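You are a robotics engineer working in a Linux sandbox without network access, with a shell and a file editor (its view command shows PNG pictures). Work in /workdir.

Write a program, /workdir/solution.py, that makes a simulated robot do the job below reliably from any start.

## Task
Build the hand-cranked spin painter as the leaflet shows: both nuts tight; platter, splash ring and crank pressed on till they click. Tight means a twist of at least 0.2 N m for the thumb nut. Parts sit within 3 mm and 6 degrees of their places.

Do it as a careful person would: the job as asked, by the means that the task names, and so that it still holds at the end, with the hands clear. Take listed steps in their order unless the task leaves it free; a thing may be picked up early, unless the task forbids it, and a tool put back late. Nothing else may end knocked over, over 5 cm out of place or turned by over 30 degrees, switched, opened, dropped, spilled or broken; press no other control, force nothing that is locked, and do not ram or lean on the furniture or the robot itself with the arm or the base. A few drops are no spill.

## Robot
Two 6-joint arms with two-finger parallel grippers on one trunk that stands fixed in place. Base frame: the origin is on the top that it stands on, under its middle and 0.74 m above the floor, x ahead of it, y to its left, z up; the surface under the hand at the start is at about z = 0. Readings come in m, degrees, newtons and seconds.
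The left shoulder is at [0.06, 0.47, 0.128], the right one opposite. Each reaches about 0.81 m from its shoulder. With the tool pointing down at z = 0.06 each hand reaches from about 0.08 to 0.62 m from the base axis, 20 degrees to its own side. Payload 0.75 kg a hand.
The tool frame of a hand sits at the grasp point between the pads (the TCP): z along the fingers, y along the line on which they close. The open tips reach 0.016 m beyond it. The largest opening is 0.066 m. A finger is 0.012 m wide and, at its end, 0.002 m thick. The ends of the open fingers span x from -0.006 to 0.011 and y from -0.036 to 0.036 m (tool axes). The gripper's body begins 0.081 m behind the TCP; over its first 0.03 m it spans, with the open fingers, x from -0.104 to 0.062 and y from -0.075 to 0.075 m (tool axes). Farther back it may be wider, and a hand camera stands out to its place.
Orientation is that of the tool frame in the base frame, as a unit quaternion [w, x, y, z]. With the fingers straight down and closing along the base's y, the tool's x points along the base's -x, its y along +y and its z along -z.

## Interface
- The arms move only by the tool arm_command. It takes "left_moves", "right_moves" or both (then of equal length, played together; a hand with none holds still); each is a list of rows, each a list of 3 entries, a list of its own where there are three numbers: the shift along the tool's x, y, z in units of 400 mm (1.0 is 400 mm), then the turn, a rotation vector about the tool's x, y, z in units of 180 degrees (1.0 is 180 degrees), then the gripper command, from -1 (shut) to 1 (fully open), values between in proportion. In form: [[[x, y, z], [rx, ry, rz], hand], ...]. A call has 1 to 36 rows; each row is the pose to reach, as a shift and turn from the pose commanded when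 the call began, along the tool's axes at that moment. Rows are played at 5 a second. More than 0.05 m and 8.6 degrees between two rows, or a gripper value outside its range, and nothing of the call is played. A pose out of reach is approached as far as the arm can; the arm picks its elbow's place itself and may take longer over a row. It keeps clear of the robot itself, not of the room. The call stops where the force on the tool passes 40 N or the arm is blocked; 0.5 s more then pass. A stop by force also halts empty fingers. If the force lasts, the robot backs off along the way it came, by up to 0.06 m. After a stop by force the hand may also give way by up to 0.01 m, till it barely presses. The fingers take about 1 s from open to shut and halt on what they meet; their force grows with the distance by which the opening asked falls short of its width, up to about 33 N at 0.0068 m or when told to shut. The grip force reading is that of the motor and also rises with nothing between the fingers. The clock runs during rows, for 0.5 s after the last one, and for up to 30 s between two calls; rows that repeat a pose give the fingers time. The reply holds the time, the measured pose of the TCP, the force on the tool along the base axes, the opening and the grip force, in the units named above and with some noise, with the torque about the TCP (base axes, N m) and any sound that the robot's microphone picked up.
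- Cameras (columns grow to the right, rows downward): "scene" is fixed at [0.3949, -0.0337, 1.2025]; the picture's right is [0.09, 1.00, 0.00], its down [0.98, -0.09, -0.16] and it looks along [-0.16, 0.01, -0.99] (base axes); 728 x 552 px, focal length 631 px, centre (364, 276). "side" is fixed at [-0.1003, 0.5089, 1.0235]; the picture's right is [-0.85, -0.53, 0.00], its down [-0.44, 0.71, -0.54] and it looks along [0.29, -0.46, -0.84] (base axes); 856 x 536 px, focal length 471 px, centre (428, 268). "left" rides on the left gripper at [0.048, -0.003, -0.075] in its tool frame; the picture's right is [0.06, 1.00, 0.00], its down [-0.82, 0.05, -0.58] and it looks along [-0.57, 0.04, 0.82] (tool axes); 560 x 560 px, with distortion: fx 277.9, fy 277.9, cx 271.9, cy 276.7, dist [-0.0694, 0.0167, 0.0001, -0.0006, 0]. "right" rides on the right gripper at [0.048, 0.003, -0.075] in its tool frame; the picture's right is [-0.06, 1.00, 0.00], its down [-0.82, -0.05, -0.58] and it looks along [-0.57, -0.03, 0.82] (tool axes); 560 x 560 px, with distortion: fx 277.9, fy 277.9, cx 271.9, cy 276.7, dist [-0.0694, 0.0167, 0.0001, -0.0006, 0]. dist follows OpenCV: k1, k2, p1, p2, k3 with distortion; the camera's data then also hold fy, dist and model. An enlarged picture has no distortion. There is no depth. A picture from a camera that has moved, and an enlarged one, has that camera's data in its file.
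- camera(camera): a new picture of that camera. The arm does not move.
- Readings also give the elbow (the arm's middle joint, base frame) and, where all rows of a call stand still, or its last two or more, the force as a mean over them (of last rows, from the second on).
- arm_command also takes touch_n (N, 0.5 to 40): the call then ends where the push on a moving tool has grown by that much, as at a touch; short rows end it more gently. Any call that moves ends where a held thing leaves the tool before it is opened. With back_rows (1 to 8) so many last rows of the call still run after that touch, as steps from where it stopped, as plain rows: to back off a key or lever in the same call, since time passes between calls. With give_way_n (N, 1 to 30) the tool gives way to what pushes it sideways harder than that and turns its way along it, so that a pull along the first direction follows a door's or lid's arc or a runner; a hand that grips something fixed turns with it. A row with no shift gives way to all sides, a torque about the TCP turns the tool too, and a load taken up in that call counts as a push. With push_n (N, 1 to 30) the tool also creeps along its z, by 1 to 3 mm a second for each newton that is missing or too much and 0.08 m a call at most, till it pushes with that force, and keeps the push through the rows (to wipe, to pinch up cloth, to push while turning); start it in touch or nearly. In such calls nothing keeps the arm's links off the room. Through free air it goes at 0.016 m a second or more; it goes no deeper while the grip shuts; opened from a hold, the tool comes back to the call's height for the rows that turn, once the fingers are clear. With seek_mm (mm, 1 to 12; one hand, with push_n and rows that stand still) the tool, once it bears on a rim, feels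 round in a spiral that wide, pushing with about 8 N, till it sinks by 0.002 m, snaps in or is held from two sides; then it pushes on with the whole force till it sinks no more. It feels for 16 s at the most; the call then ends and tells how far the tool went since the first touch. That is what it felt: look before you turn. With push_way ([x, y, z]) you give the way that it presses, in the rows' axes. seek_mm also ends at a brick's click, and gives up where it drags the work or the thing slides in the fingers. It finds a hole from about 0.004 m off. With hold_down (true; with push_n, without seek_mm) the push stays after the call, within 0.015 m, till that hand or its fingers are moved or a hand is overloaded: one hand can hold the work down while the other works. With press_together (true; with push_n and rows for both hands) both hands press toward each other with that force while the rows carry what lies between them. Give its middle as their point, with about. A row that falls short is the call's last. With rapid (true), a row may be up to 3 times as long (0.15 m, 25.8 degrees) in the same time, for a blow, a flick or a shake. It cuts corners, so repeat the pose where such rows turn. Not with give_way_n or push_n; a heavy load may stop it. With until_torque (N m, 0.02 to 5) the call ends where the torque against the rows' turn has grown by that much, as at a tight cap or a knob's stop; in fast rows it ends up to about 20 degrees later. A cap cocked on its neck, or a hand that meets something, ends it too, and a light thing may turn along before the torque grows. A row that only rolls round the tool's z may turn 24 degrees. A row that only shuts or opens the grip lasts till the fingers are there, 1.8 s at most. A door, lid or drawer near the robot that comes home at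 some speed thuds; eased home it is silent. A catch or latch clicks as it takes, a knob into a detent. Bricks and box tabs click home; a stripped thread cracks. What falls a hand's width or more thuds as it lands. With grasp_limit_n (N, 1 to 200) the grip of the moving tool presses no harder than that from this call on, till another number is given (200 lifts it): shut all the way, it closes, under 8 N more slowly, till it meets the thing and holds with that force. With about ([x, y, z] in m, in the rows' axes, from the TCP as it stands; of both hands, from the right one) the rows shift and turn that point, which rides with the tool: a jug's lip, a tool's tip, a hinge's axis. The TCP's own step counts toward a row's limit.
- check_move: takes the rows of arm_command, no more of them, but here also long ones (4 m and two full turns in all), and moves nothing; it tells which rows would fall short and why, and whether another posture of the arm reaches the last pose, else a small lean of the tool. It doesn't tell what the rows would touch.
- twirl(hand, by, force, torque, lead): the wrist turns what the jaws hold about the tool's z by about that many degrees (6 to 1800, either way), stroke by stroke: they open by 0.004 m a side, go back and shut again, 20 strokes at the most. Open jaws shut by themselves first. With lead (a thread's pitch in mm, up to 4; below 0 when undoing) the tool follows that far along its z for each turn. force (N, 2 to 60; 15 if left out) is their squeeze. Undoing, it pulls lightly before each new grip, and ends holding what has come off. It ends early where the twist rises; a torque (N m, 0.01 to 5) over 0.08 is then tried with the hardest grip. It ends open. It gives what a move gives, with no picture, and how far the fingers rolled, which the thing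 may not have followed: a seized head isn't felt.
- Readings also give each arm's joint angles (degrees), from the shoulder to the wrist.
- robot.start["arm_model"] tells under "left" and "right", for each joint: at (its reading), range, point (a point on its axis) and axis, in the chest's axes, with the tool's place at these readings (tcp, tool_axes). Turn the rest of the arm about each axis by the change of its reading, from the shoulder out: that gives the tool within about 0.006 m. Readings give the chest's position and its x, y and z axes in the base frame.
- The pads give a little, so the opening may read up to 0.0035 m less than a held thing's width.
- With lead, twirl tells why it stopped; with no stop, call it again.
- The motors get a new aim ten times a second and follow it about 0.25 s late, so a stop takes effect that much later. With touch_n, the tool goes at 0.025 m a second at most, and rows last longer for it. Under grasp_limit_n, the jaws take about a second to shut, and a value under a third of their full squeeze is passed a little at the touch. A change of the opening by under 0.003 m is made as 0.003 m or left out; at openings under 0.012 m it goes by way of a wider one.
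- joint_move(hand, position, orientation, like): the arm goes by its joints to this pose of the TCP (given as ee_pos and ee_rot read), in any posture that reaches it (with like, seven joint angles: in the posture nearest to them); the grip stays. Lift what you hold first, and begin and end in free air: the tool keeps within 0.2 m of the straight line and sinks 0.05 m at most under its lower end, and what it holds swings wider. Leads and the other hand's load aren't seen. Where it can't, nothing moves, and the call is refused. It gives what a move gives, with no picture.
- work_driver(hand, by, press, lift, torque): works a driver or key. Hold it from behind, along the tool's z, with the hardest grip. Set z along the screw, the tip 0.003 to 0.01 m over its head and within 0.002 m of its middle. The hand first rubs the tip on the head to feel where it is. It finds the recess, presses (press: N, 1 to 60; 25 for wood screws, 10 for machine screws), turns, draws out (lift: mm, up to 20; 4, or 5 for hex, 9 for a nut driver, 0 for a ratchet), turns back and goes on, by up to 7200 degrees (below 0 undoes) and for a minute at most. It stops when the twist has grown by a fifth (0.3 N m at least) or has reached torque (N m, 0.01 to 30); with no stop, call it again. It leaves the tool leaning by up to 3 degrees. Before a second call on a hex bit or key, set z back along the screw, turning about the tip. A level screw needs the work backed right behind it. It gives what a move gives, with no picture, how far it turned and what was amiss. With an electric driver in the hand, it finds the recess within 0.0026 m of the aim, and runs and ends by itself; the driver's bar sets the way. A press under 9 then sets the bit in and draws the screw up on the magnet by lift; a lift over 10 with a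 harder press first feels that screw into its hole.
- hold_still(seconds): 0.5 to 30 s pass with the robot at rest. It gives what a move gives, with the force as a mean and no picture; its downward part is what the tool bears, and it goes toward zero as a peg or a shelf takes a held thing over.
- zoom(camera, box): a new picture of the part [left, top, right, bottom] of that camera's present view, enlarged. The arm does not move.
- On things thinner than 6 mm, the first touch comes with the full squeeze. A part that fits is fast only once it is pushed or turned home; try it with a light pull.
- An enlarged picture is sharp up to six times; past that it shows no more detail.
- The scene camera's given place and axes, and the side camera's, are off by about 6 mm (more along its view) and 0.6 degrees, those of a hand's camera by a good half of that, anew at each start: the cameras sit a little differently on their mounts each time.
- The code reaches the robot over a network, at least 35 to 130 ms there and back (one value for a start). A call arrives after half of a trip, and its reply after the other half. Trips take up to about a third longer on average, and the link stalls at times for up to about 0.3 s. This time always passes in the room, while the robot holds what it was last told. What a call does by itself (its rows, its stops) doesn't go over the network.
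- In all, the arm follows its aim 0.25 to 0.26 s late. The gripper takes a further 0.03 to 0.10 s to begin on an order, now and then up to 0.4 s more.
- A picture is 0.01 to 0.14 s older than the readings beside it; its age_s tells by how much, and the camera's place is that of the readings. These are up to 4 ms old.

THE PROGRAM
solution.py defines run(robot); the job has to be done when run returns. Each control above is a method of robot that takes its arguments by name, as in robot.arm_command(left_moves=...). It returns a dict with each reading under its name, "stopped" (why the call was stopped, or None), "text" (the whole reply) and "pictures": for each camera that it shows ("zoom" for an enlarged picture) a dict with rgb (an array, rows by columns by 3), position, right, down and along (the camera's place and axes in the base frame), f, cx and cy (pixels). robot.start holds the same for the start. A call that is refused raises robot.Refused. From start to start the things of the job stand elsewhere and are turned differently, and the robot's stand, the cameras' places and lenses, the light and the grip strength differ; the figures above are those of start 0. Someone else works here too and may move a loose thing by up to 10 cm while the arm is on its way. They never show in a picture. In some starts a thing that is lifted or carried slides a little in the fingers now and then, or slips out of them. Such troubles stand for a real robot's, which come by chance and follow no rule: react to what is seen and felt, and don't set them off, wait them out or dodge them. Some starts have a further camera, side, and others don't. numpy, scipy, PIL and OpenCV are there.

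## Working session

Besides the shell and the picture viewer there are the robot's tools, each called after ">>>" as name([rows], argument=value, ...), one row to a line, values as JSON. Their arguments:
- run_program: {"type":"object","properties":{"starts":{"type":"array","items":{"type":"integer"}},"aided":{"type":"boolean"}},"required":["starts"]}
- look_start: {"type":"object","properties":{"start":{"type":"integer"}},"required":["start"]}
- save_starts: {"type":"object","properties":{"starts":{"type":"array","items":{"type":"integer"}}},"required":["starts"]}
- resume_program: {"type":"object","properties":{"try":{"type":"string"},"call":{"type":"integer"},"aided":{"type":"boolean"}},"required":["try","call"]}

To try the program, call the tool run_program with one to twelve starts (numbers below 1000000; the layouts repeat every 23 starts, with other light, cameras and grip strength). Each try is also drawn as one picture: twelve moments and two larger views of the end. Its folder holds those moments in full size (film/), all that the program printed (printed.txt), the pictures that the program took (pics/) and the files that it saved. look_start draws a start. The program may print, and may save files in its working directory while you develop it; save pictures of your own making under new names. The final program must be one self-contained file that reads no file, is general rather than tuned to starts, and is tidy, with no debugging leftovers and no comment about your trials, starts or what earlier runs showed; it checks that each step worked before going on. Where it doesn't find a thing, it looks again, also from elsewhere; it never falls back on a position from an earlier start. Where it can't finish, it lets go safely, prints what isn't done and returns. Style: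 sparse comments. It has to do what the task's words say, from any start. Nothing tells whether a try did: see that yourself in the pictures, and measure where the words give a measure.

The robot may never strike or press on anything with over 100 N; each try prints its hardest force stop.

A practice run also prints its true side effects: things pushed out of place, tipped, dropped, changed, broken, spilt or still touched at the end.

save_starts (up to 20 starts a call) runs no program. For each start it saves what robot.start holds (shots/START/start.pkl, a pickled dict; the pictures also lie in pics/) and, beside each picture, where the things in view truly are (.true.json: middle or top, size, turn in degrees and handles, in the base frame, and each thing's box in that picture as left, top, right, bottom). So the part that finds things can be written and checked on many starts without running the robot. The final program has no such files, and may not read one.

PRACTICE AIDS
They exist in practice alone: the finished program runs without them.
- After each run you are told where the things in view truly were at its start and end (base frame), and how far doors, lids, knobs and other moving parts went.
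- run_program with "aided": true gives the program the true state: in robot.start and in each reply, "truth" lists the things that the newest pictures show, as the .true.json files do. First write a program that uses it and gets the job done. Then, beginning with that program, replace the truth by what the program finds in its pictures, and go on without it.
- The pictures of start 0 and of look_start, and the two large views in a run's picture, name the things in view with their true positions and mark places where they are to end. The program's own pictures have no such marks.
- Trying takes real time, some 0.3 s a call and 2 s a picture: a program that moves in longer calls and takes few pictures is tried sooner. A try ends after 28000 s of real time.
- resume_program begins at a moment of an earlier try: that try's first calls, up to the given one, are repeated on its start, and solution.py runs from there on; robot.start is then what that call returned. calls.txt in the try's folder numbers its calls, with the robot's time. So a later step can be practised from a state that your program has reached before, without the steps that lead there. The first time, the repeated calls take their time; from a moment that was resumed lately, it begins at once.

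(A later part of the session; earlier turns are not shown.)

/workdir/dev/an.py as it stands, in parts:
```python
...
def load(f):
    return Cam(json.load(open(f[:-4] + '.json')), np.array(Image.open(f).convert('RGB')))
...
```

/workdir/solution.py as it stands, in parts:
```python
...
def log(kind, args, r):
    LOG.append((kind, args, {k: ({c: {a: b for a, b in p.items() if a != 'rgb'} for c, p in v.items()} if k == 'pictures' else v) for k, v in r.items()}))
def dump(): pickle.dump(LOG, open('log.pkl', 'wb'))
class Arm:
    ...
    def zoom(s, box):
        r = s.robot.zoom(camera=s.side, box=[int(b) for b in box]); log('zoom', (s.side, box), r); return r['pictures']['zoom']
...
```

```bash
mkdir -p /workdir/src; cd /workdir/src; cat > a_core.py <<'EOF'
"""Builds the spin painter in the order of its leaflet.

The arms and cameras are first calibrated on the table's texture. Each part is
then found by fitting its shape to pictures, measured again in the hand, fitted,
and checked before the next one is fetched. Units: metres and radians.
"""
import itertools

import cv2
import numpy as np
from scipy.spatial.transform import Rotation

MM = 1e-3
DEG = np.pi / 180
UP = np.array([0.0, 0.0, 1.0])


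class Failed(Exception):
    """A step did not work."""


# ---------------------------------------------------------------- geometry

def shift(x=0.0, y=0.0, z=0.0):
    T = np.eye(4)
    T[:3, 3] = x, y, z
    return T


def turn(axis, angle):
    """Rotation about axis 0, 1 or 2; a stack of them for an array of angles."""
    T = np.zeros(np.shape(angle) + (4, 4))
    i, j = (axis + 1) % 3, (axis + 2) % 3
    T[..., 3, 3] = T[..., axis, axis] = 1
    T[..., i, i] = T[..., j, j] = np.cos(angle)
    T[..., j, i] = np.sin(angle)
    T[..., i, j] = -np.sin(angle)
    return T


def frame(R, p):
    T = np.eye(4)
    T[:3, :3], T[:3, 3] = R, p
    return T


def twist(v):
    return frame(cv2.Rodrigues(np.array(v[3:6], float))[0], v[:3])


def rotvec(T):
    return Rotation.from_matrix(T[:3, :3]).as_rotvec()


def inv(T):
    return frame(T[:3, :3].T, -T[:3, :3].T @ T[:3, 3])


def apply(T, points):
    return np.asarray(points) @ T[:3, :3].T + T[:3, 3]


def flat(x, y, z=0.0, yaw=0.0):
    return shift(x, y, z) @ turn(2, yaw)


def yaw_of(T):
    return np.arctan2(T[1, 0], T[0, 0])


def wrap(angle, period=2 * np.pi):
    return (angle + period / 2) % period - period / 2


def norm(v):
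    return np.linalg.norm(v, axis=-1)


def unit(v):
    return v / np.maximum(norm(v), 1e-12)[..., None]


def tool_pose(p, yaw, pitch=0.0):
    """Fingers down, camera looking towards yaw, fingers leaning that way by pitch."""
    return flat(*p, yaw) @ turn(1, np.pi - pitch)


class Picture:
    """A picture with its lens and the camera's pose."""

    def __init__(self, data, source):
        self.source, self.rgb = source, data["rgb"]
        self.f, self.centre = data["f"], np.array([data["cx"], data["cy"]]) - 0.5
        self.dist = np.array(data.get("dist", np.zeros(5)), float)
        self.size = np.array(self.rgb.shape[1::-1])
        axes = np.array([data["right"], data["down"], data["along"]]).T
        self.given = frame(Rotation.from_matrix(axes).as_matrix(), data["position"])
        self.T, self.joints, self.opening = self.given, None, None

    @property
    def eye(self):
        return self.T[:3, 3]

    def project(self, points):
        Y = (points - self.eye) @ self.T[:3, :3]
        x, y = np.moveaxis(Y[..., :2] / np.maximum(Y[..., 2:], 1e-3), -1, 0)
        k1, k2, p1, p2 = self.dist[:4]
        r = np.minimum(x * x + y * y, 3)
        g = 1 + k1 * r + k2 * r * r
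        return self.centre + self.f * np.stack([x * g + 2 * p1 * x * y + p2 * (r + 2 * x * x),
                                                y * g + 2 * p2 * x * y + p1 * (r + 2 * y * y)], -1)

    def rays(self, uv):
        """Directions, in the camera's frame, of these pixels."""
        n = (np.reshape(uv, (-1, 1, 2)) - self.centre) / self.f
        n = cv2.undistortPointsIter(n, np.eye(3), self.dist, None, None, (3, 20, 1e-9))
        return np.c_[n[:, 0], np.ones(len(n))]

    def ground(self, uv, z=0.0):
        return on_plane(self.T, self.rays(uv), z)

    def inside(self, uv, margin=3):
        return np.all((uv > margin) & (uv < self.size - 1 - margin), -1)


def on_plane(T, rays, z=0.0):
    d = rays @ T[:3, :3].T
    return T[:3, 3] + d * ((z - T[2, 3]) / np.minimum(d[:, 2], -1e-3))[:, None]


def sample(image, uv):
    grid = np.reshape(uv, (len(uv), -1, 2)).astype(np.float32)
    out = cv2.remap(image, grid, None, cv2.INTER_LINEAR, borderMode=cv2.BORDER_REPLICATE)
    return out.reshape(np.shape(uv)[:-1] + image.shape[2:])

EOF
cat > b_arm.py <<'EOF'

# ---------------------------------------------------------------- arms

class Arm:
    """One arm. Joint vectors are as the motors read them; poses are the true ones."""

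    UPPER, FORE, HAND = np.array([0.0595, 0.0, 0.3]), 0.3, 0.1997
    OPEN = 0.066
    LOW = np.array([-170, -95, 8, -170, 15, -168]) * DEG
    HIGH = np.array([170, 66, 170, 170, 120, 168]) * DEG

    def __init__(self, robot, side):
        self.robot, self.side = robot, side
        model = robot.start["arm_model"][side]
        self.shoulder = np.round(np.add(model["point"][1], robot.start["chest position"]), 3)
        s = np.sign(model["axis"][0][2])
        self.signs = np.array([s, 1, 1, s, 1, s])
        self.error = np.zeros(15)
        self.read(robot.start)
        self.aim, self.grip = self.q.copy(), 1.0
        self.mount = inv(self.chain(self.q)[-1]) @ Picture(robot.start["pictures"][side], side).given

    def chain(self, q):
        """Frames of shoulder, elbow, wrist and tool."""
        q = np.asarray(q)
        shoulder = shift(*self.shoulder) @ turn(2, q[..., 0]) @ turn(1, q[..., 1])
        elbow = shoulder @ shift(*self.UPPER) @ turn(1, q[..., 2])
        wrist = elbow @ shift(z=self.FORE) @ turn(2, q[..., 3]) @ turn(1, q[..., 4])
        return shoulder, elbow, wrist, wrist @ turn(2, q[..., 5]) @ shift(z=self.HAND)

    def solve(self, T):
        """Joints of the ideal arm for a pose, or None."""
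        w = T[:3, 3] - self.HAND * T[:3, 2] - self.shoulder
        a, d = norm(self.UPPER), norm(w)
        if not 0.05 < d < a + self.FORE:
            return None
        bend = np.arctan2(self.UPPER[0], self.UPPER[2])
        q1 = np.arctan2(w[1], w[0])
        q2 = np.arccos(w[2] / d) - np.arccos((a * a + d * d - self.FORE ** 2) / (2 * a * d)) - bend
        q3 = np.arccos((d * d - a * a - self.FORE ** 2) / (2 * a * self.FORE)) + bend
        R = (turn(2, q1) @ turn(1, q2 + q3)).T @ T
        return np.array([q1, q2, q3, np.arctan2(R[1, 2], R[0, 2]),
                         np.arccos(np.clip(R[2, 2], -1, 1)), np.arctan2(R[2, 1], -R[2, 0])])

    def bias(self, q, error=None):
        """What the joints truly stand at beyond their readings: offsets and sag."""
        e = self.error if error is None else error
        q = np.asarray(q)
        hand = np.sin(q[..., 1] + q[..., 2] + q[..., 4])
        fore = np.sin(q[..., 1] + q[..., 2]) + hand / 3
        upper = 1.5 * np.sin(q[..., 1] + 0.2) + fore
        zero = 0 * hand
        return e[:6] + np.stack([zero, e[12] * upper, e[13] * fore, zero, e[14] * hand, zero], -1)

    def tool(self, q=None, error=None):
        q = self.q if q is None else q
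        return self.chain(q + self.bias(q, error))[-1]

    def camera(self, q=None, error=None):
        e = self.error if error is None else error
        return self.tool(q, e) @ twist(e[6:12]) @ self.mount

    def joints(self, T):
        """Readings at which the tool truly has this pose, or None."""
        q = self.solve(T)
        if q is None:
            return None
        q = q - self.bias(q - self.error[:6])
        return q if np.all((q > self.LOW) & (q < self.HIGH)) else None

    def read(self, reply):
        self.reply = reply
        w, x, y, z = reply[self.side + "_ee_rot"]
        T = frame(Rotation.from_quat([x, y, z, w]).as_matrix(), reply[self.side + "_ee_pos"])
        q = np.delete(reply[self.side + "_joint angles"], 2) * self.signs * DEG
        F = self.chain(q + np.r_[np.zeros((1, 6)), 1e-5 * np.eye(6)])[-1]
        J = (F[1:, :3, 3] - F[0, :3, 3]).T / 1e-5
        # The place is read more finely than the angles, so it corrects them.
        self.q = q + J.T @ np.linalg.solve(J @ J.T + 0.01 * np.eye(3), T[:3, 3] - F[0, :3, 3])
        self.width = reply[self.side + "_grip_width"]
        self.force = np.array(reply.get(self.side + "_mean force", reply[self.side + "_force"]))
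        return reply

    def play(self, path, grip=None, **options):
        """Sends the motors' aims through these joint vectors, one a row."""
        grips = np.broadcast_to(self.grip if grip is None else grip, len(path))
        for k in range(0, len(path), 36):
            back = inv(self.chain(self.aim)[-1])
            rows = [[(D[:3, 3] / 0.4).tolist(), (rotvec(D) / np.pi).tolist(), float(g)]
                    for D, g in zip(back @ self.chain(path[k:k + 36])[-1], grips[k:k + 36])]
            reply = self.read(self.robot.arm_command(**{self.side + "_moves": rows}, **options))
            self.aim, self.grip = np.array(path[k:k + 36][-1]), rows[-1][2]
            if reply["stopped"]:
                self.aim = self.q.copy()
                break
        return reply

    def rows(self, waypoints, step=0.035, angle=7.5 * DEG):
        """Joint vectors from the present aim through the waypoints, a row apart."""
        path, last = [], self.aim
        for q in waypoints:
            F = self.chain(np.linspace(last, q, 9))[-1]
            metres = 8 * norm(np.diff(F[:, :3, 3], axis=0)).max()
            turned = 8 * max(norm(rotvec(inv(a) @ b)) for a, b in zip(F, F[1:]))
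            n = int(np.ceil(max(metres / step, turned / angle, 1e-6)))
            path += list(np.linspace(last, q, n + 1)[1:])
            last = q
        return path

    def look(self, box=None):
        if box is None:
            data = self.robot.camera(camera=self.side)["pictures"][self.side]
        else:
            data = self.robot.zoom(camera=self.side, box=[int(b) for b in box])["pictures"]["zoom"]
        picture = Picture(data, self.side)
        picture.joints = self.solve(picture.given @ inv(self.mount))
        picture.opening = self.width
        picture.T = self.camera(picture.joints)
        return picture

EOF
cat > c_calib.py <<'EOF'

# ---------------------------------------------------------------- calibration

def landmarks(picture):
    """Marks on the table top, found in a view straightened onto it."""
    cell = 0.7 * MM
    reach = 1.6 * picture.eye[2] if picture.joints is not None else 3.0
    border = picture.ground(np.array(list(itertools.product((0, 0.5, 1), repeat=2))) * picture.size)
    low = np.maximum(np.maximum(border.min(0), picture.eye - reach)[:2], (-0.15, -0.7))
    high = np.minimum(np.minimum(border.max(0), picture.eye + reach)[:2], (0.7, 0.7))
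    if np.any(high - low < 0.03):
        return None
    grid = np.stack(np.meshgrid(*map(np.arange, low, high, (cell, cell)), [0.0], indexing="ij"), -1)[:, :, 0]
    uv = picture.project(grid)
    image = cv2.GaussianBlur(sample(picture.rgb, uv), (0, 0), 1.0).astype(np.float32) + 8
    usable = picture.inside(uv) & (image.max(2) > 75) & (norm((grid - picture.eye)[..., :2]) < reach)
    if usable.sum() < 1000:
        return None
    hue = np.diff(np.log(image), axis=2)
    grey = np.clip(250 * norm((hue - np.median(hue[usable], 0)) * (1.5, 1)), 0, 255).astype(np.uint8)
    mask = cv2.erode(usable.astype(np.uint8), np.ones((11, 11)))
    keys, looks = cv2.SIFT_create(700, contrastThreshold=0.015, enable_precise_upscale=True).detectAndCompute(grey, mask)
    if len(keys) < 10:
        return None
    places = low + cell * np.array([k.pt[::-1] for k in keys])
    return places, looks, picture.rays(picture.project(np.c_[places, np.zeros(len(places))]))


def shared_marks(a, b):
    pairs = np.array([(m.queryIdx, m.trainIdx) for m, n in cv2.BFMatcher().knnMatch(a[1], b[1], k=2)
                      if m.distance < 0.8 * n.distance], int).reshape(-1, 2)
    pairs = pairs[norm(a[0][pairs[:, 0]] - b[0][pairs[:, 1]]) < 0.08]
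    if len(pairs) < 10:
        return None
    H, good = cv2.findHomography(a[0][pairs[:, 0]] / MM, b[0][pairs[:, 1]] / MM, cv2.RANSAC, 0.8)
    if H is None or good.sum() < 10:
        return None
    pairs = pairs[good.ravel() > 0]
    pairs = pairs[::1 + len(pairs) // 40]
    return a[2][pairs[:, 0]], b[2][pairs[:, 1]]


class Calibration:
    """Joint offsets and camera poses that make all views of the table agree."""

    ARM = np.r_[[3 * DEG] * 6, [3 * MM] * 3, [0.4 * DEG] * 3, [0.2 * DEG] * 3]
    FIXED = np.r_[[6 * MM] * 3, [0.6 * DEG] * 3]

    def __init__(self, arms, fixed):
        self.arms = arms
        self.spread = np.concatenate([self.ARM] * len(arms) + [self.FIXED] * len(fixed))
        ends = np.cumsum([0] + [len(self.ARM)] * len(arms) + [len(self.FIXED)] * len(fixed))
        self.slots = dict(zip([*arms, *fixed], map(slice, ends, ends[1:])))
        self.values = np.zeros(len(self.spread))
        self.views, self.links = [], []

    def pose(self, picture, values=None):
        own = (self.values if values is None else values)[self.slots[picture.source]]
        if picture.source in self.arms:
            return self.arms[picture.source].camera(picture.joints, own)
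        return picture.given @ twist(own)

    def add(self, picture):
        marks = landmarks(picture)
        if marks is None:
            return
        for k, (other, theirs) in enumerate(self.views):
            if picture.source in self.arms or other.source != picture.source:
                shared = shared_marks(marks, theirs)
                if shared:
                    self.links.append((len(self.views), k, *shared))
        self.views.append((picture, marks))

    def gaps(self, values):
        poses = [self.pose(picture, values) for picture, _ in self.views]
        return np.concatenate([on_plane(poses[i], a) - on_plane(poses[j], b)
                               for i, j, a, b in self.links])[:, :2].ravel() / (0.5 * MM)

    def solve(self):
        """Returns, for each arm, how many of its views agree with another one."""
        if not self.links:
            return dict.fromkeys(self.arms, 0)
        x = self.values / self.spread
        for scale in (40, 20, 10, 5, 2.5, 1.5, 1, 1, 1):
            r = self.gaps(x * self.spread)
            J = np.array([self.gaps((x + d) * self.spread) - r for d in 1e-4 * np.eye(len(x))]) / 1e-4
            weighted = J / (1 + (r / scale) ** 2)
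            x -= np.linalg.solve(weighted @ J.T + np.eye(len(x)), weighted @ r + x)
        self.values = x * self.spread
        for side, arm in self.arms.items():
            arm.error = self.values[self.slots[side]]
        for picture, _ in self.views:
            picture.T = self.pose(picture)
        pieces = np.split(np.abs(self.gaps(self.values)), np.cumsum([2 * len(a) for _, _, a, _ in self.links]))
        agreed = {k for link, r in zip(self.links, pieces) if np.median(r) < 1.5 for k in link[:2]}
        return {side: sum(self.views[k][0].source == side for k in agreed) for side in self.arms}

EOF
cat > ../dev/devwrap.py <<'EOF'

import pickle, time, sys, os
np.set_printoptions(precision=2, suppress=True, linewidth=220)
_LOGF = None
def dbg(*a):
    global _LOGF
    if _LOGF is None: _LOGF = open('dbg.txt', 'w')
    print(*a, file=_LOGF, flush=True)
class Recorder:
    def __init__(s, robot):
        s._r, s.start, s.Refused, s.log, s.n = robot, robot.start, robot.Refused, [], 0
        s.t = 0
    def __getattr__(s, name):
        def call(**kw):
            s.n += 1
            r = getattr(s._r, name)(**kw)
            s.t = r.get('time', s.t)
            s.log.append((name, kw, {k: v for k, v in r.items() if k not in ('pictures', 'truth')}))
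            ex = [x for x in r['text'].split('\n') if not x.startswith(('left_', 'right_', 'chest', 'time', 'left joints', 'right joints', 'taken', 'hardest', 'stops so')) and 'of its own' not in x]
            if ex: dbg(f'   [{s.n} {name}]', ' | '.join(ex)[:400])
            return r
        return call
    def save(s):
        pickle.dump(({k: v for k, v in s.start.items() if k != 'pictures'}, s.log), open('log.pkl', 'wb'))
EOF
cat > ../dev/e4.py <<'EOF'
VIEWS = [(0.30, 0.30, 0.15, 30, 0, 0), (0.30, 0.28, 0.13, 120, -10, 0), (0.19, 0.17, 0.14, 150, 0, 15), (0.15, 0.06, 0.14, 60, 20, 0),
         (0.17, 0.0, 0.13, 0, -10, -12), (0.28, 0.02, 0.14, 100, 0, 0), (0.22, 0.12, 0.2, 40, -20, 0), (0.32, 0.25, 0.14, -50, 5, 10)]
def run(robot):
    robot = Recorder(robot); t0 = time.time()
    arms = {s: Arm(robot, s) for s in ('left', 'right')}
    fixed = [c for c in ('scene', 'side') if c in robot.start['pictures']]
    cal = Calibration(arms, fixed)
    def park(arm):
        s = np.sign(arm.shoulder[1])
        arm.play(arm.rows([arm.joints(tool_pose((0.36, s * 0.45, 0.24), 0))]))
    for arm in arms.values(): park(arm)
    for c in fixed:
        cal.add(Picture(robot.camera(camera=c)['pictures'][c], c))
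    P = Picture(robot.start['pictures']['scene'], 'scene')
    for x, y in [(0.1, -0.2), (0.1, 0.2), (0.38, -0.25), (0.38, 0.25)]:
        uv = P.project(np.array([x, y, 0])); h = P.size / 6
        uv = np.clip(uv, h, P.size - h)
        cal.add(Picture(robot.zoom(camera='scene', box=[int(v) for v in (*(uv - h), *(uv + h))])['pictures']['zoom'], 'scene'))
    for arm in arms.values():
        s = np.sign(arm.shoulder[1])
        for x, y, z, yaw, pitch, roll in VIEWS:
            q = arm.joints(tool_pose((x, s * y, z), -s * yaw * DEG, pitch * DEG) @ turn(0, s * roll * DEG))
            arm.play(arm.rows([q]) + [q, q]); dbg(q / DEG, (arm.q - q) / DEG)
            t1 = time.time(); p = arm.look(); t2 = time.time(); cal.add(p); dbg('  pic', t2 - t1, time.time() - t2, (p.joints - arm.q) / DEG)
        park(arm)
    t1 = time.time(); dbg(cal.solve(), time.time() - t1, time.time() - t0)
    v = cal.values / cal.spread
    for k, sl in cal.slots.items():
        e = cal.values[sl]
        dbg(k, *((e[:6] / DEG, e[6:9] / MM, e[9:12] / DEG, e[12:] / DEG) if k in arms else (e[:3] / MM, e[3:] / DEG)))
    r = cal.gaps(cal.values); dbg('median gap mm', np.median(np.abs(r)) * .5, 'links', len(cal.links))
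    pickle.dump(([(p.source, p.given, p.joints) for p, _ in cal.views], cal.links, cal.values, {s: a.mount for s, a in arms.items()}), open('cal.pkl', 'wb'))
    robot.save()
EOF
cd ..; cat src/a_core.py src/b_arm.py src/c_calib.py dev/devwrap.py dev/e4.py > solution.py
```

```text
(no output)
```

>>> run_program(starts=[0,1,2,7])

```text
start 0: the program ran to its end; ended at 71 s after 42 calls; force stops 0; side effects: none; picture: runs/006_start0/film.png
truly, at the start (base frame, m): spinner base middle [0.251, 0.03, 0.038], turned -91.0 degrees; axle collar middle [0.311, -0.302, 0.004], turned -151.0 degrees; axle collar middle [0.07, -0.038, 0.004], turned 64.0 degrees; axle collar middle [0.166, -0.306, 0.004], turned 166.0 degrees; large gear middle [0.402, -0.424, 0.026], turned -46.0 degrees; medium gear middle [0.0, -0.155, 0.013], turned 2.0 degrees; small gear middle [0.18, -0.247, 0.03], turned 178.0 degrees; bridge plate middle [0.36, 0.02, 0.02], turned -90.0 degrees; long spacer middle [0.109, -0.153, 0.018], turned 59.0 degrees; washer middle [0.425, -0.066, 0.014], turned -85.0 degrees; long spacer middle [0.285, -0.439, 0.018], turned 59.0 degrees; washer middle [0.43, -0.118, 0.014], turned -85.0 degrees; splash tub middle [0.283, 0.274, 0.028], turned -90.0 degrees; small blank canvas middle [0.057, 0.279, 0.009], turned -160.0 degrees; thumb nut middle [0.426, -0.181, 0.007], turned 162.0 degrees; thumb nut middle [0.438, 0.118, 0.007], turned 62.0 degrees
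truly, at the end (base frame, m): spinner base middle [0.251, 0.03, 0.038], turned -91.0 degrees; axle collar middle [0.311, -0.302, 0.004], turned -151.0 degrees; axle collar middle [0.07, -0.038, 0.004], turned 64.0 degrees; axle collar middle [0.166, -0.306, 0.004], turned 166.0 degrees; large gear middle [0.402, -0.424, 0.026], turned -46.0 degrees; medium gear middle [0.0, -0.155, 0.013], turned 2.0 degrees; small gear middle [0.18, -0.247, 0.03], turned 178.0 degrees; bridge plate middle [0.36, 0.02, 0.02], turned -90.0 degrees; long spacer middle [0.109, -0.153, 0.018], turned 59.0 degrees; washer middle [0.425, -0.066, 0.014], turned -85.0 degrees; long spacer middle [0.285, -0.439, 0.018], turned 59.0 degrees; washer middle [0.43, -0.118, 0.014], turned -85.0 degrees; splash tub middle [0.283, 0.274, 0.028], turned -90.0 degrees; small blank canvas middle [0.057, 0.279, 0.009], turned -160.0 degrees; thumb nut middle [0.426, -0.181, 0.007], turned 162.0 degrees; thumb nut middle [0.438, 0.118, 0.007], turned 62.0 degrees

start 1: the program ran to its end; ended at 73 s after 42 calls; force stops 0; side effects: none; picture: runs/006_start1/film.png
truly, at the start (base frame, m): spinner base middle [0.304, 0.041, 0.038], turned -91.0 degrees; axle collar middle [0.163, -0.239, 0.004], turned 23.0 degrees; axle collar middle [0.256, -0.245, 0.004], turned -104.0 degrees; axle collar middle [0.105, -0.321, 0.004], turned 96.0 degrees; large gear middle [0.373, -0.226, 0.026], turned -90.0 degrees; medium gear middle [0.446, -0.415, 0.013], turned 97.0 degrees; small gear middle [0.221, -0.163, 0.03], turned 21.0 degrees; bridge plate middle [0.411, 0.012, 0.02], turned -89.0 degrees; long spacer middle [0.126, -0.062, 0.018], turned 134.0 degrees; washer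 middle [0.492, 0.01, 0.014], turned -86.0 degrees; long spacer middle [0.28, -0.475, 0.018], turned 134.0 degrees; washer middle [0.496, -0.041, 0.014], turned -86.0 degrees; splash tub middle [0.272, 0.311, 0.028], turned -90.0 degrees; small blank canvas middle [0.142, 0.104, 0.009], turned 60.0 degrees; thumb nut middle [0.48, 0.084, 0.007], turned -100.0 degrees; thumb nut middle [0.162, 0.036, 0.007], turned -52.0 degrees
truly, at the end (base frame, m): spinner base middle [0.304, 0.041, 0.038], turned -91.0 degrees; axle collar middle [0.163, -0.239, 0.004], turned 23.0 degrees; axle collar middle [0.256, -0.245, 0.004], turned -104.0 degrees; axle collar middle [0.105, -0.321, 0.004], turned 96.0 degrees; large gear middle [0.373, -0.226, 0.026], turned -90.0 degrees; medium gear middle [0.446, -0.415, 0.013], turned 97.0 degrees; small gear middle [0.221, -0.163, 0.03], turned 21.0 degrees; bridge plate middle [0.411, 0.012, 0.02], turned -89.0 degrees; long spacer middle [0.126, -0.062, 0.018], turned 134.0 degrees; washer middle [0.492, 0.01, 0.014], turned -86.0 degrees; long spacer middle [0.28, -0.475, 0.018], turned 134.0 degrees; washer middle [0.496, -0.041, 0.014], turned -86.0 degrees; splash tub middle [0.272, 0.311, 0.028], turned -90.0 degrees; small blank canvas middle [0.142, 0.104, 0.009], turned 60.0 degrees; thumb nut middle [0.48, 0.084, 0.007], turned -100.0 degrees; thumb nut middle [0.162, 0.036, 0.007], turned -52.0 degrees

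start 2: the program ran to its end; ended at 71 s after 42 calls; force stops 0; side effects: none; picture: runs/006_start2/film.png
truly, at the start (base frame, m): spinner base middle [0.297, 0.025, 0.038], turned -89.0 degrees; axle collar middle [0.209, -0.299, 0.004], turned 65.0 degrees; axle collar middle [0.235, -0.372, 0.004], turned -33.0 degrees; axle collar middle [0.51, -0.325, 0.004], turned -143.0 degrees; large gear middle [0.393, -0.219, 0.026], turned -90.0 degrees; medium gear middle [0.341, -0.34, 0.013], turned -40.0 degrees; small gear middle [0.412, -0.427, 0.03], turned -13.0 degrees; bridge plate middle [0.143, -0.071, 0.009], turned 87.0 degrees; long spacer middle [0.52, -0.242, 0.018], turned 147.0 degrees; washer middle [0.479, -0.052, 0.014], turned -103.0 degrees; long spacer middle [0.307, -0.221, 0.018], turned 155.0 degrees; washer middle [0.467, -0.103, 0.014], turned -103.0 degrees; splash tub middle [0.077, 0.198, 0.028], turned 11.0 degrees; small blank canvas middle [0.533, 0.376, 0.009], turned 131.0 degrees; thumb nut middle [0.215, 0.276, 0.007], turned -123.0 degrees; thumb nut middle [0.477, 0.051, 0.007], turned 28.0 degrees
truly, at the end (base frame, m): spinner base middle [0.297, 0.025, 0.038], turned -89.0 degrees; axle collar middle [0.209, -0.299, 0.004], turned 65.0 degrees; axle collar middle [0.235, -0.372, 0.004], turned -33.0 degrees; axle collar middle [0.51, -0.325, 0.004], turned -143.0 degrees; large gear middle [0.393, -0.219, 0.026], turned -90.0 degrees; medium gear middle [0.341, -0.34, 0.013], turned -40.0 degrees; small gear middle [0.412, -0.427, 0.03], turned -13.0 degrees; bridge plate middle [0.143, -0.071, 0.009], turned 87.0 degrees; long spacer middle [0.52, -0.242, 0.018], turned 147.0 degrees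; washer middle [0.479, -0.052, 0.014], turned -103.0 degrees; long spacer middle [0.307, -0.221, 0.018], turned 155.0 degrees; washer middle [0.467, -0.103, 0.014], turned -103.0 degrees; splash tub middle [0.077, 0.198, 0.028], turned 11.0 degrees; small blank canvas middle [0.533, 0.376, 0.009], turned 131.0 degrees; thumb nut middle [0.215, 0.276, 0.007], turned -123.0 degrees; thumb nut middle [0.477, 0.051, 0.007], turned 28.0 degrees

start 7: the program ran to its end; ended at 69 s after 42 calls; force stops 0; side effects: none; picture: runs/006_start7/film.png
truly, at the start (base frame, m): spinner base middle [0.263, -0.184, 0.038], turned -85.0 degrees; axle collar middle [0.232, -0.571, 0.004], turned 21.0 degrees; axle collar middle [0.277, -0.449, 0.004], turned 79.0 degrees; axle collar middle [0.333, -0.544, 0.004], turned -92.0 degrees; large gear middle [0.435, -0.447, 0.026], turned 144.0 degrees; medium gear middle [0.573, -0.44, 0.013], turned -52.0 degrees; small gear middle [0.326, -0.615, 0.03], turned -58.0 degrees; bridge plate middle [0.421, -0.174, 0.02], turned -92.0 degrees; long spacer middle [0.22, -0.489, 0.018], turned 67.0 degrees; washer middle [0.487, -0.266, 0.014], turned -91.0 degrees; long spacer middle [0.154, -0.264, 0.018], turned 117.0 degrees; washer middle [0.486, -0.318, 0.014], turned -91.0 degrees; splash tub middle [0.223, 0.09, 0.028], turned 176.0 degrees; small blank canvas middle [0.155, 0.341, 0.009], turned 76.0 degrees; thumb nut middle [0.481, -0.145, 0.007], turned 90.0 degrees; thumb nut middle [0.483, -0.196, 0.007], turned -16.0 degrees
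truly, at the end (base frame, m): spinner base middle [0.263, -0.184, 0.038], turned -85.0 degrees; axle collar middle [0.232, -0.571, 0.004], turned 21.0 degrees; axle collar middle [0.277, -0.449, 0.004], turned 79.0 degrees; axle collar middle [0.333, -0.544, 0.004], turned -92.0 degrees; large gear middle [0.435, -0.447, 0.026], turned 144.0 degrees; medium gear middle [0.573, -0.44, 0.013], turned -52.0 degrees; small gear middle [0.326, -0.615, 0.03], turned -58.0 degrees; bridge plate middle [0.421, -0.174, 0.02], turned -92.0 degrees; long spacer middle [0.22, -0.489, 0.018], turned 67.0 degrees; washer middle [0.487, -0.266, 0.014], turned -91.0 degrees; long spacer middle [0.154, -0.264, 0.018], turned 117.0 degrees; washer middle [0.486, -0.318, 0.014], turned -91.0 degrees; splash tub middle [0.223, 0.09, 0.028], turned 176.0 degrees; small blank canvas middle [0.155, 0.341, 0.009], turned 76.0 degrees; thumb nut middle [0.481, -0.145, 0.007], turned 90.0 degrees; thumb nut middle [0.483, -0.196, 0.007], turned -16.0 degrees
```

```bash
cd /workdir; cat runs/006_start1/dbg.txt | head -20; for s in 0 1 2 7; do grep -h '\[[0-9]* arm' runs/006_start$s/dbg.txt; tail -6 runs/006_start$s/dbg.txt; done
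```

```text
[-35.31 -10.07 116.35   0.    73.72  -5.31] [ 0.08 -0.38 -0.41 -0.02  0.07  0.11]
  pic 1.3842840194702148 0.38681721687316895 [ 0.2   0.01 -0.   -0.1  -0.07  0.09]
[-44.66  -5.18 115.76  10.16  72.24  71.99] [ 0.24 -0.34  0.26  0.03 -0.01 -0.19]
  pic 0.9542703628540039 0.2694218158721924 [ 0.27  0.19 -0.27 -0.16  0.04  0.23]
[-65.68   6.14 100.72  -1.47  88.07  84.57] [ 0.   -0.15  0.49  0.58 -0.15 -0.47]
  pic 1.5406513214111328 0.3085153102874756 [ 0.19  0.29 -0.34 -0.09  0.12  0.15]
[-80.96   2.32 106.68   8.86  52.56 -25.21] [ 0.13  0.86 -0.11  0.83  0.02  0.01]
  pic 1.0325477123260498 0.19167232513427734 [ 0.14 -0.06  0.22 -0.14 -0.23  0.13]
[-74.29  37.96  53.11  -6.32 103.19 -73.91] [-0.41  0.01  0.36  0.82  0.1   0.11]
  pic 1.388920783996582 0.26691675186157227 [-0.02 -0.06  0.07  0.02 -0.05  0.02]
[-63.95  29.98  63.53  -0.    86.48  36.05] [-0.49  1.51 -0.67  0.62  0.39 -0.55]
  pic 0.9877834320068359 0.2626345157623291 [ 0.15  0.16 -0.27 -0.12  0.13  0.2 ]
[-61.67  17.64  73.93  -7.59 106.98 -22.71] [-0.41  1.37 -0.83  0.7   0.12  0.41]
  pic 1.2635066509246826 0.62229323387146 [ 0.11 -0.09  0.1   0.01 -0.04  0.07]
[-43.47  -6.98 115.86   6.28  61.54 -95.56] [-0.28  0.45 -0.26 -0.16 -0.12  0.36]
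  pic 1.0556249618530273 0.21376824378967285 [-0.17  0.03  0.01  0.08  0.06 -0.27]
[ 35.31 -10.07 116.35  -0.    73.72   5.31] [-0.81 -0.9   0.06  0.9  -0.14 -0.91]
  pic 1.0478363037109375 0.41512465476989746 [ 0.03 -0.03  0.03  0.04  0.03  0.04]
[ 44.66  -5.18 115.76 -10.16  72.24 -71.99] [-0.53 -0.86  0.7   0.68 -0.24 -0.01]
  pic 1.2552599906921387 0.3070182800292969 [-0.22 -0.21  0.21  0.19  0.02 -0.22]
{'left': 7, 'right': 8} 0.9138257503509521 73.74263858795166
left [ 0.94 -1.27  1.51 -0.21  3.58  2.13] [ 1.32  1.71 -1.54] [-0.14 -0.1   0.04] [ 0.47 -0.44  0.21]
right [ 0.43 -0.39 -0.05  2.49 -0.77 -1.84] [0.29 0.23 0.42] [-0.29 -0.21 -0.03] [ 0.16  0.29 -0.01]
scene [12.08 -9.79  3.04] [ 0.22 -0.52 -0.9 ]
side [15.11  6.14 -4.08] [-0.17 -0.8  -0.96]
median gap mm 0.16906530267975228 links 72
{'left': 8, 'right': 8} 0.9332947731018066 74.97996473312378
left [-0.72  0.6  -0.63  3.    1.37  2.11] [ 4.66  0.85 -8.8 ] [ 0.01 -0.48  0.04] [-0.11  0.08  0.05]
right [ 0.64  0.89 -0.65 -1.44 -0.2  -4.13] [2.08 0.05 3.17] [ 0.36  0.26 -0.07] [-0.4   0.22 -0.38]
scene [-4.02  4.95 -8.86] [-0.5  -0.19 -0.45]
side [ 7.38  1.17 -4.78] [-0.05 -0.07  0.08]
median gap mm 0.19457133280190164 links 78
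{'left': 8, 'right': 8} 0.9390323162078857 73.0810182094574
left [ 1.07 -0.23  0.25 -2.31 -0.4   1.67] [-0.14 -0.86  1.57] [ 0.05 -0.08  0.03] [-0.02  0.05 -0.05]
right [ 1.1  -0.08  0.36 -2.4  -2.12 -2.82] [ 0.47 -0.77  7.86] [-0.03 -0.27 -0.05] [ 0.06 -0.05  0.12]
scene [ 5.5   3.33 -4.8 ] [ 0.04 -0.19 -0.22]
side [0. 0. 0.] [0. 0. 0.]
median gap mm 0.16637645013678481 links 68
{'left': 8, 'right': 7} 1.0887141227722168 73.03736019134521
left [-0.14 -0.36 -0.43 -0.25  0.52 -3.66] [-0.22  1.33  2.36] [ 0.19 -0.01 -0.07] [ 0.16  0.21 -0.07]
right [-1.35 -0.81 -0.05  3.38  1.26 -0.85] [ 0.76 -1.3  -1.31] [-0.43 -0.22 -0.01] [ 0.22  0.24 -0.14]
scene [3.   9.81 7.81] [0.21 0.07 0.62]
side [2.49 0.56 2.03] [-0.37  0.05  0.16]
median gap mm 0.23983818963149717 links 100
```

```bash
cd /workdir/dev; cat > lib.py <<'EOF'
import sys, glob, json, pickle, os
from PIL import Image
for _f in sorted(glob.glob('/workdir/src/*.py')): exec(compile(open(_f).read(), _f, 'exec'))
np.set_printoptions(precision=2, suppress=True, linewidth=220)
def loadpic(f, source=None):
    d = json.load(open(f[:-4] + '.json')); d['rgb'] = np.array(Image.open(f).convert('RGB')); return d
class FakeRobot:
    def __init__(s, run):
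        s.start, s.log = pickle.load(open(run + '/log.pkl', 'rb'))
        s.start['pictures'] = {f.split('_')[-1][:-4]: loadpic(f) for f in glob.glob(run + '/pics/000_*.png')}
EOF
cat > t1.py <<'EOF'
from lib import *
for run in sys.argv[1:]:
    rb = FakeRobot(run); arms = {s: Arm(rb, s) for s in ('left', 'right')}
    for s, a in arms.items(): print(s, a.mount[:3, 3] / MM, a.shoulder)
    last = None
    for i, (name, kw, r) in enumerate(rb.log):
        if name == 'arm_command': last = r
        if name == 'camera' and kw['camera'] in arms:
            a = arms[kw['camera']]; a.read(last)
            q = np.delete(last[a.side + "_joint angles"], 2) * a.signs * DEG
            d = loadpic(f'{run}/pics/{i+1:03d}_{a.side}.png'); p = Picture(d, a.side)
            M = inv(a.chain(a.q)[-1]) @ p.given
            print(a.side, 'fk-read', (a.chain(q)[-1][:3, 3] - last[a.side + '_ee_pos']) / MM, 'mount', M[:3, 3] / MM, rotvec(inv(a.mount) @ M) / DEG, 'elbow', (a.chain(q)[1][:3, 3] - last[a.side + '_elbow']) / MM)
EOF
python3 t1.py ../runs/006_start1
```

```text
left [ 46.33  -3.5  -73.24] [0.06 0.47 0.13]
right [ 47.85   2.11 -75.18] [ 0.06 -0.47  0.13]Traceback (most recent call last):
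  File "/workdir/dev/t1.py", line 11, in <module>
    d = loadpic(f'{run}/pics/{i+1:03d}_{a.side}.png'); p = Picture(d, a.side)
  File "/workdir/dev/lib.py", line 6, in loadpic
    d = json.load(open(f[:-4] + '.json')); d['rgb'] = np.array(Image.open(f).convert('RGB')); return d
                  ~~~~^^^^^^^^^^^^^^^^^^
FileNotFoundError: [Errno 2] No such file or directory: '../runs/006_start1/pics/010_left.json'
```

```bash
cd /workdir/dev; ls ../runs/006_start1/pics | grep png | tr '\n' ' '; head -14 ../runs/006_start1/calls.txt; sed -i "s/{i+1:03d}/{i+2:03d}/" t1.py; python3 t1.py ../runs/006_start1; head -5 ../runs/006_start1/dbg.txt
```

```text
000_left.png 000_right.png 000_scene.png 000_side.png 004_scene.png 005_side.png 006_zoom.png 007_zoom.png 008_zoom.png 009_zoom.png 012_left.png 014_left.png 017_left.png 019_left.png 022_left.png 024_left.png 027_left.png 029_left.png 033_right.png 036_right.png 038_right.png 041_right.png 043_right.png 046_right.png 048_right.png 051_right.png 1 2.0 s arm_command
2 5.9 s arm_command
3 6.0 s camera
4 7.7 s camera
5 9.4 s zoom
6 9.8 s zoom
7 10.1 s zoom
8 10.6 s zoom
9 13.0 s arm_command
10 13.2 s camera
11 17.2 s arm_command
12 17.3 s camera
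13 19.6 s arm_command
14 19.7 s camera
left [ 46.33  -3.5  -73.24] [0.06 0.47 0.13]
right [ 47.85   2.11 -75.18] [ 0.06 -0.47  0.13]
[-35.31 -10.07 116.35   0.    73.72  -5.31] [ 0.08 -0.38 -0.41 -0.02  0.07  0.11]
  pic 1.3842840194702148 0.38681721687316895 [ 0.2   0.01 -0.   -0.1  -0.07  0.09]
[-44.66  -5.18 115.76  10.16  72.24  71.99] [ 0.24 -0.34  0.26  0.03 -0.01 -0.19]
  pic 0.9542703628540039 0.2694218158721924 [ 0.27  0.19 -0.27 -0.16  0.04  0.23]
[-65.68   6.14 100.72  -1.47  88.07  84.57] [ 0.   -0.15  0.49  0.58 -0.15 -0.47]Traceback (most recent call last):
  File "/workdir/dev/t1.py", line 11, in <module>
    d = loadpic(f'{run}/pics/{i+2:03d}_{a.side}.png'); p = Picture(d, a.side)
  File "/workdir/dev/lib.py", line 6, in loadpic
    d = json.load(open(f[:-4] + '.json')); d['rgb'] = np.array(Image.open(f).convert('RGB')); return d
                  ~~~~^^^^^^^^^^^^^^^^^^
FileNotFoundError: [Errno 2] No such file or directory: '../runs/006_start1/pics/011_left.json'
```

```bash
cd /workdir/dev; cat >> lib.py <<'EOF'
def picfiles(run):
    return [f for f in sorted(glob.glob(run + '/pics/*.png'), key=lambda f: int(f.split('/')[-1].split('_')[0])) if not f.split('/')[-1].startswith('000_')]
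EOF
cat > t1.py <<'EOF'
from lib import *
for run in sys.argv[1:]:
    rb = FakeRobot(run); arms = {s: Arm(rb, s) for s in ('left', 'right')}
    for s, a in arms.items(): print(s, a.mount[:3, 3] / MM, a.shoulder)
    last = None; fs = iter(picfiles(run))
    for i, (name, kw, r) in enumerate(rb.log):
        if name == 'arm_command': last = r
        if name in ('camera', 'zoom'): f = next(fs)
        if name == 'camera' and kw['camera'] in arms:
            a = arms[kw['camera']]; a.read(last)
            q = np.delete(last[a.side + "_joint angles"], 2) * a.signs * DEG
            d = loadpic(f); p = Picture(d, a.side)
            M = inv(a.chain(a.q)[-1]) @ p.given
            print(a.side, 'fk-read', (a.chain(q)[-1][:3, 3] - last[a.side + '_ee_pos']) / MM, 'mount', M[:3, 3] / MM, rotvec(inv(a.mount) @ M) / DEG, 'elbow', (a.chain(q)[1][:3, 3] - last[a.side + '_elbow']) / MM)
EOF
python3 t1.py ../runs/006_start1 ../runs/006_start2 | cut -c1-130
```

```text
left [ 46.33  -3.5  -73.24] [0.06 0.47 0.13]
right [ 47.85   2.11 -75.18] [ 0.06 -0.47  0.13]
left fk-read [0.25 0.16 0.47] mount [ 46.05  -2.8  -73.15] [-0.05  0.   -0.17] elbow [ 0.23 -0.41 -0.08]
left fk-read [ 0.23 -0.02 -0.  ] mount [ 47.16  -2.19 -73.24] [-0.15  0.01 -0.11] elbow [-0.13 -0.32  0.42]
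left fk-read [-0.17 -0.19 -0.06] mount [ 47.14  -2.04 -73.35] [-0.13 -0.06 -0.09] elbow [0.46 0.49 0.04]
left fk-read [ 0.17  0.3  -0.33] mount [ 46.77  -2.73 -72.61] [-0.   -0.04 -0.11] elbow [0.08 0.03 0.11]
left fk-read [-0.08  0.12 -0.36] mount [ 46.49  -3.36 -73.32] [-0.03 -0.04  0.  ] elbow [ 0.11 -0.28 -0.13]
left fk-read [-0.67 -0.06 -0.25] mount [ 46.49  -2.22 -73.21] [-0.04 -0.12 -0.03] elbow [ 0.22 -0.17 -0.3 ]
left fk-read [-0.16 -0.02  0.08] mount [ 46.42  -2.68 -73.37] [-0.04 -0.02 -0.05] elbow [ 0.13 -0.04  0.38]
left fk-read [-0.22 -0.31 -0.18] mount [ 47.13  -3.4  -73.02] [-0.05  0.1  -0.01] elbow [ 0.16 -0.31 -0.19]
right fk-read [-0.01 -0.06  0.23] mount [ 48.11   2.33 -75.22] [0.03 0.02 0.04] elbow [-0.04 -0.34 -0.16]
right fk-read [-0.02 -0.33 -0.36] mount [ 48.93   3.16 -74.92] [-0.16  0.07  0.12] elbow [-0.12  0.36 -0.22]
right fk-read [-0.04  0.02  0.17] mount [ 48.44   3.84 -75.26] [-0.17  0.04  0.07] elbow [-0.29 -0.48  0.47]
right fk-read [0.   0.28 0.38] mount [ 48.05   2.52 -75.34] [-0.12  0.04  0.04] elbow [-0.26  0.03 -0.26]
right fk-read [-0.32 -0.08  0.37] mount [ 47.88   1.86 -75.29] [0.03 0.02 0.07] elbow [-0.53 -0.34 -0.11]
right fk-read [-0.15  0.13 -0.18] mount [ 48.74   2.77 -75.4 ] [-0.09  0.1   0.06] elbow [-0.28  0.28 -0.05]
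right fk-read [0.01 0.   0.32] mount [ 48.53   2.37 -75.28] [-0.04  0.06  0.06] elbow [-0.67 -0.46  0.41]
right fk-read [-0.33  0.23  0.12] mount [ 47.42   2.66 -75.37] [-0.02 -0.06  0.03] elbow [ 0.39 -0.59  0.02]
left [ 48.61  -3.25 -74.39] [0.06 0.47 0.13]
right [ 48.62   2.96 -75.33] [ 0.06 -0.47  0.13]
left fk-read [0.25 0.04 0.05] mount [ 48.4   -3.76 -74.4 ] [-0.02 -0.04  0.08] elbow [-0.2   0.18 -0.2 ]
left fk-read [-0.1  -0.13 -0.26] mount [ 47.34  -3.02 -74.55] [-0.04  0.07  0.15] elbow [ 0.32 -0.02  0.37]
left fk-read [ 0.06 -0.04 -0.1 ] mount [ 47.23  -2.63 -74.27] [0.01 0.08 0.08] elbow [-0.31 -0.04 -0.24]
left fk-read [ 0.01 -0.17  0.28] mount [ 48.08  -3.48 -74.24] [-0.02  0.01  0.08] elbow [-0.4   0.47  0.14]
left fk-read [0.3  0.25 0.18] mount [ 48.5   -3.24 -74.55] [-0.01 -0.03  0.02] elbow [0.51 0.17 0.18]
left fk-read [ 0.12  0.43 -0.27] mount [ 47.42  -3.41 -74.29] [-0.06  0.07  0.11] elbow [-0.37  0.46 -0.3 ]
left fk-read [ 0.13  0.05 -0.01] mount [ 48.22  -3.44 -74.4 ] [-0.04  0.03  0.04] elbow [-0.25  0.48 -0.28]
left fk-read [-0.59  0.01 -0.5 ] mount [ 48.59  -2.48 -74.47] [0.11 0.   0.05] elbow [ 0.51  0.19 -0.14]
right fk-read [-0.02  0.21  0.08] mount [ 48.34   3.26 -75.54] [ 0.04 -0.06 -0.05] elbow [ 0.14  0.29 -0.08]
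right fk-read [-0.11 -0.22  0.32] mount [ 47.42   3.52 -75.53] [0.11 0.03 0.05] elbow [-0.36  0.1   0.38]
right fk-read [ 0.24 -0.33 -0.01] mount [ 47.56   3.25 -75.  ] [0.11 0.08 0.07] elbow [-0.62  0.28 -0.49]
right fk-read [-0.47  0.11 -0.06] mount [ 47.75   3.56 -75.31] [ 0.07  0.03 -0.1 ] elbow [-0.27 -0.29  0.44]
right fk-read [-0.1  -0.16 -0.09] mount [ 48.85   3.04 -75.21] [-0.04 -0.02 -0.03] elbow [-0.29  0.15 -0.02]
right fk-read [ 0.   -0.14  0.03] mount [ 47.78   3.59 -75.12] [0.13 0.02 0.02] elbow [ 0.22  0.18 -0.39]
right fk-read [-0.21 -0.11 -0.59] mount [ 48.71   3.31 -74.96] [ 0.13 -0.05 -0.02] elbow [ 0.28 -0.13 -0.38]
right fk-read [-0.23  0.1  -0.29] mount [ 48.24   2.69 -75.49] [-0.06  0.04 -0.05] elbow [ 0.32 -0.35 -0.11]
```

```bash
cd /workdir/dev; cat > t2.py <<'EOF'
from lib import *
for run in sys.argv[1:]:
    rb = FakeRobot(run); arms = {s: Arm(rb, s) for s in ('left', 'right')}
    last = None; fs = iter(picfiles(run)); D = {'left': [], 'right': []}
    for i, (name, kw, r) in enumerate(rb.log):
        if name == 'arm_command': last = r
        if name in ('camera', 'zoom'): f = next(fs)
        if name == 'camera' and kw['camera'] in arms:
            a = arms[kw['camera']]; a.read(last); p = Picture(loadpic(f), a.side)
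            D[a.side].append((p.given[:3, :3], p.given[:3, 3] - last[a.side + '_ee_pos']))
    for s, d in D.items():
        A = np.vstack([np.c_[R, np.eye(3)] for R, _ in d]); b = np.concatenate([v for _, v in d]) / MM
        x = np.linalg.lstsq(A, b, rcond=None)[0]; x0 = np.linalg.lstsq(A[:, :3], b, rcond=None)[0]
        print(s, x, 'rms', (A @ x - b).std().round(3), (A[:, :3] @ x0 - b).std().round(3))
EOF
python3 t2.py ../runs/006_start* | cut -c1-130
```

```text
left [ -0.09   3.86 -89.07  -0.54  -0.11  -0.62] rms 0.104 0.251
right [ -0.11   3.69 -88.82  -0.57   0.29   0.51] rms 0.181 0.349
left [  0.01   3.75 -87.28   0.43  -0.44  -0.46] rms 0.162 0.356
right [ -0.05   3.35 -88.3    0.04  -0.67   1.17] rms 0.122 0.39
left [  0.09   3.66 -88.73  -0.61  -0.52  -0.27] rms 0.109 0.297
right [ -0.01   3.51 -88.39  -0.6   -0.     0.99] rms 0.162 0.322
left [  0.12   3.71 -88.73   0.33  -0.45  -0.3 ] rms 0.097 0.298
right [  0.01   3.55 -88.66  -0.12  -0.44   0.46] rms 0.135 0.252
```

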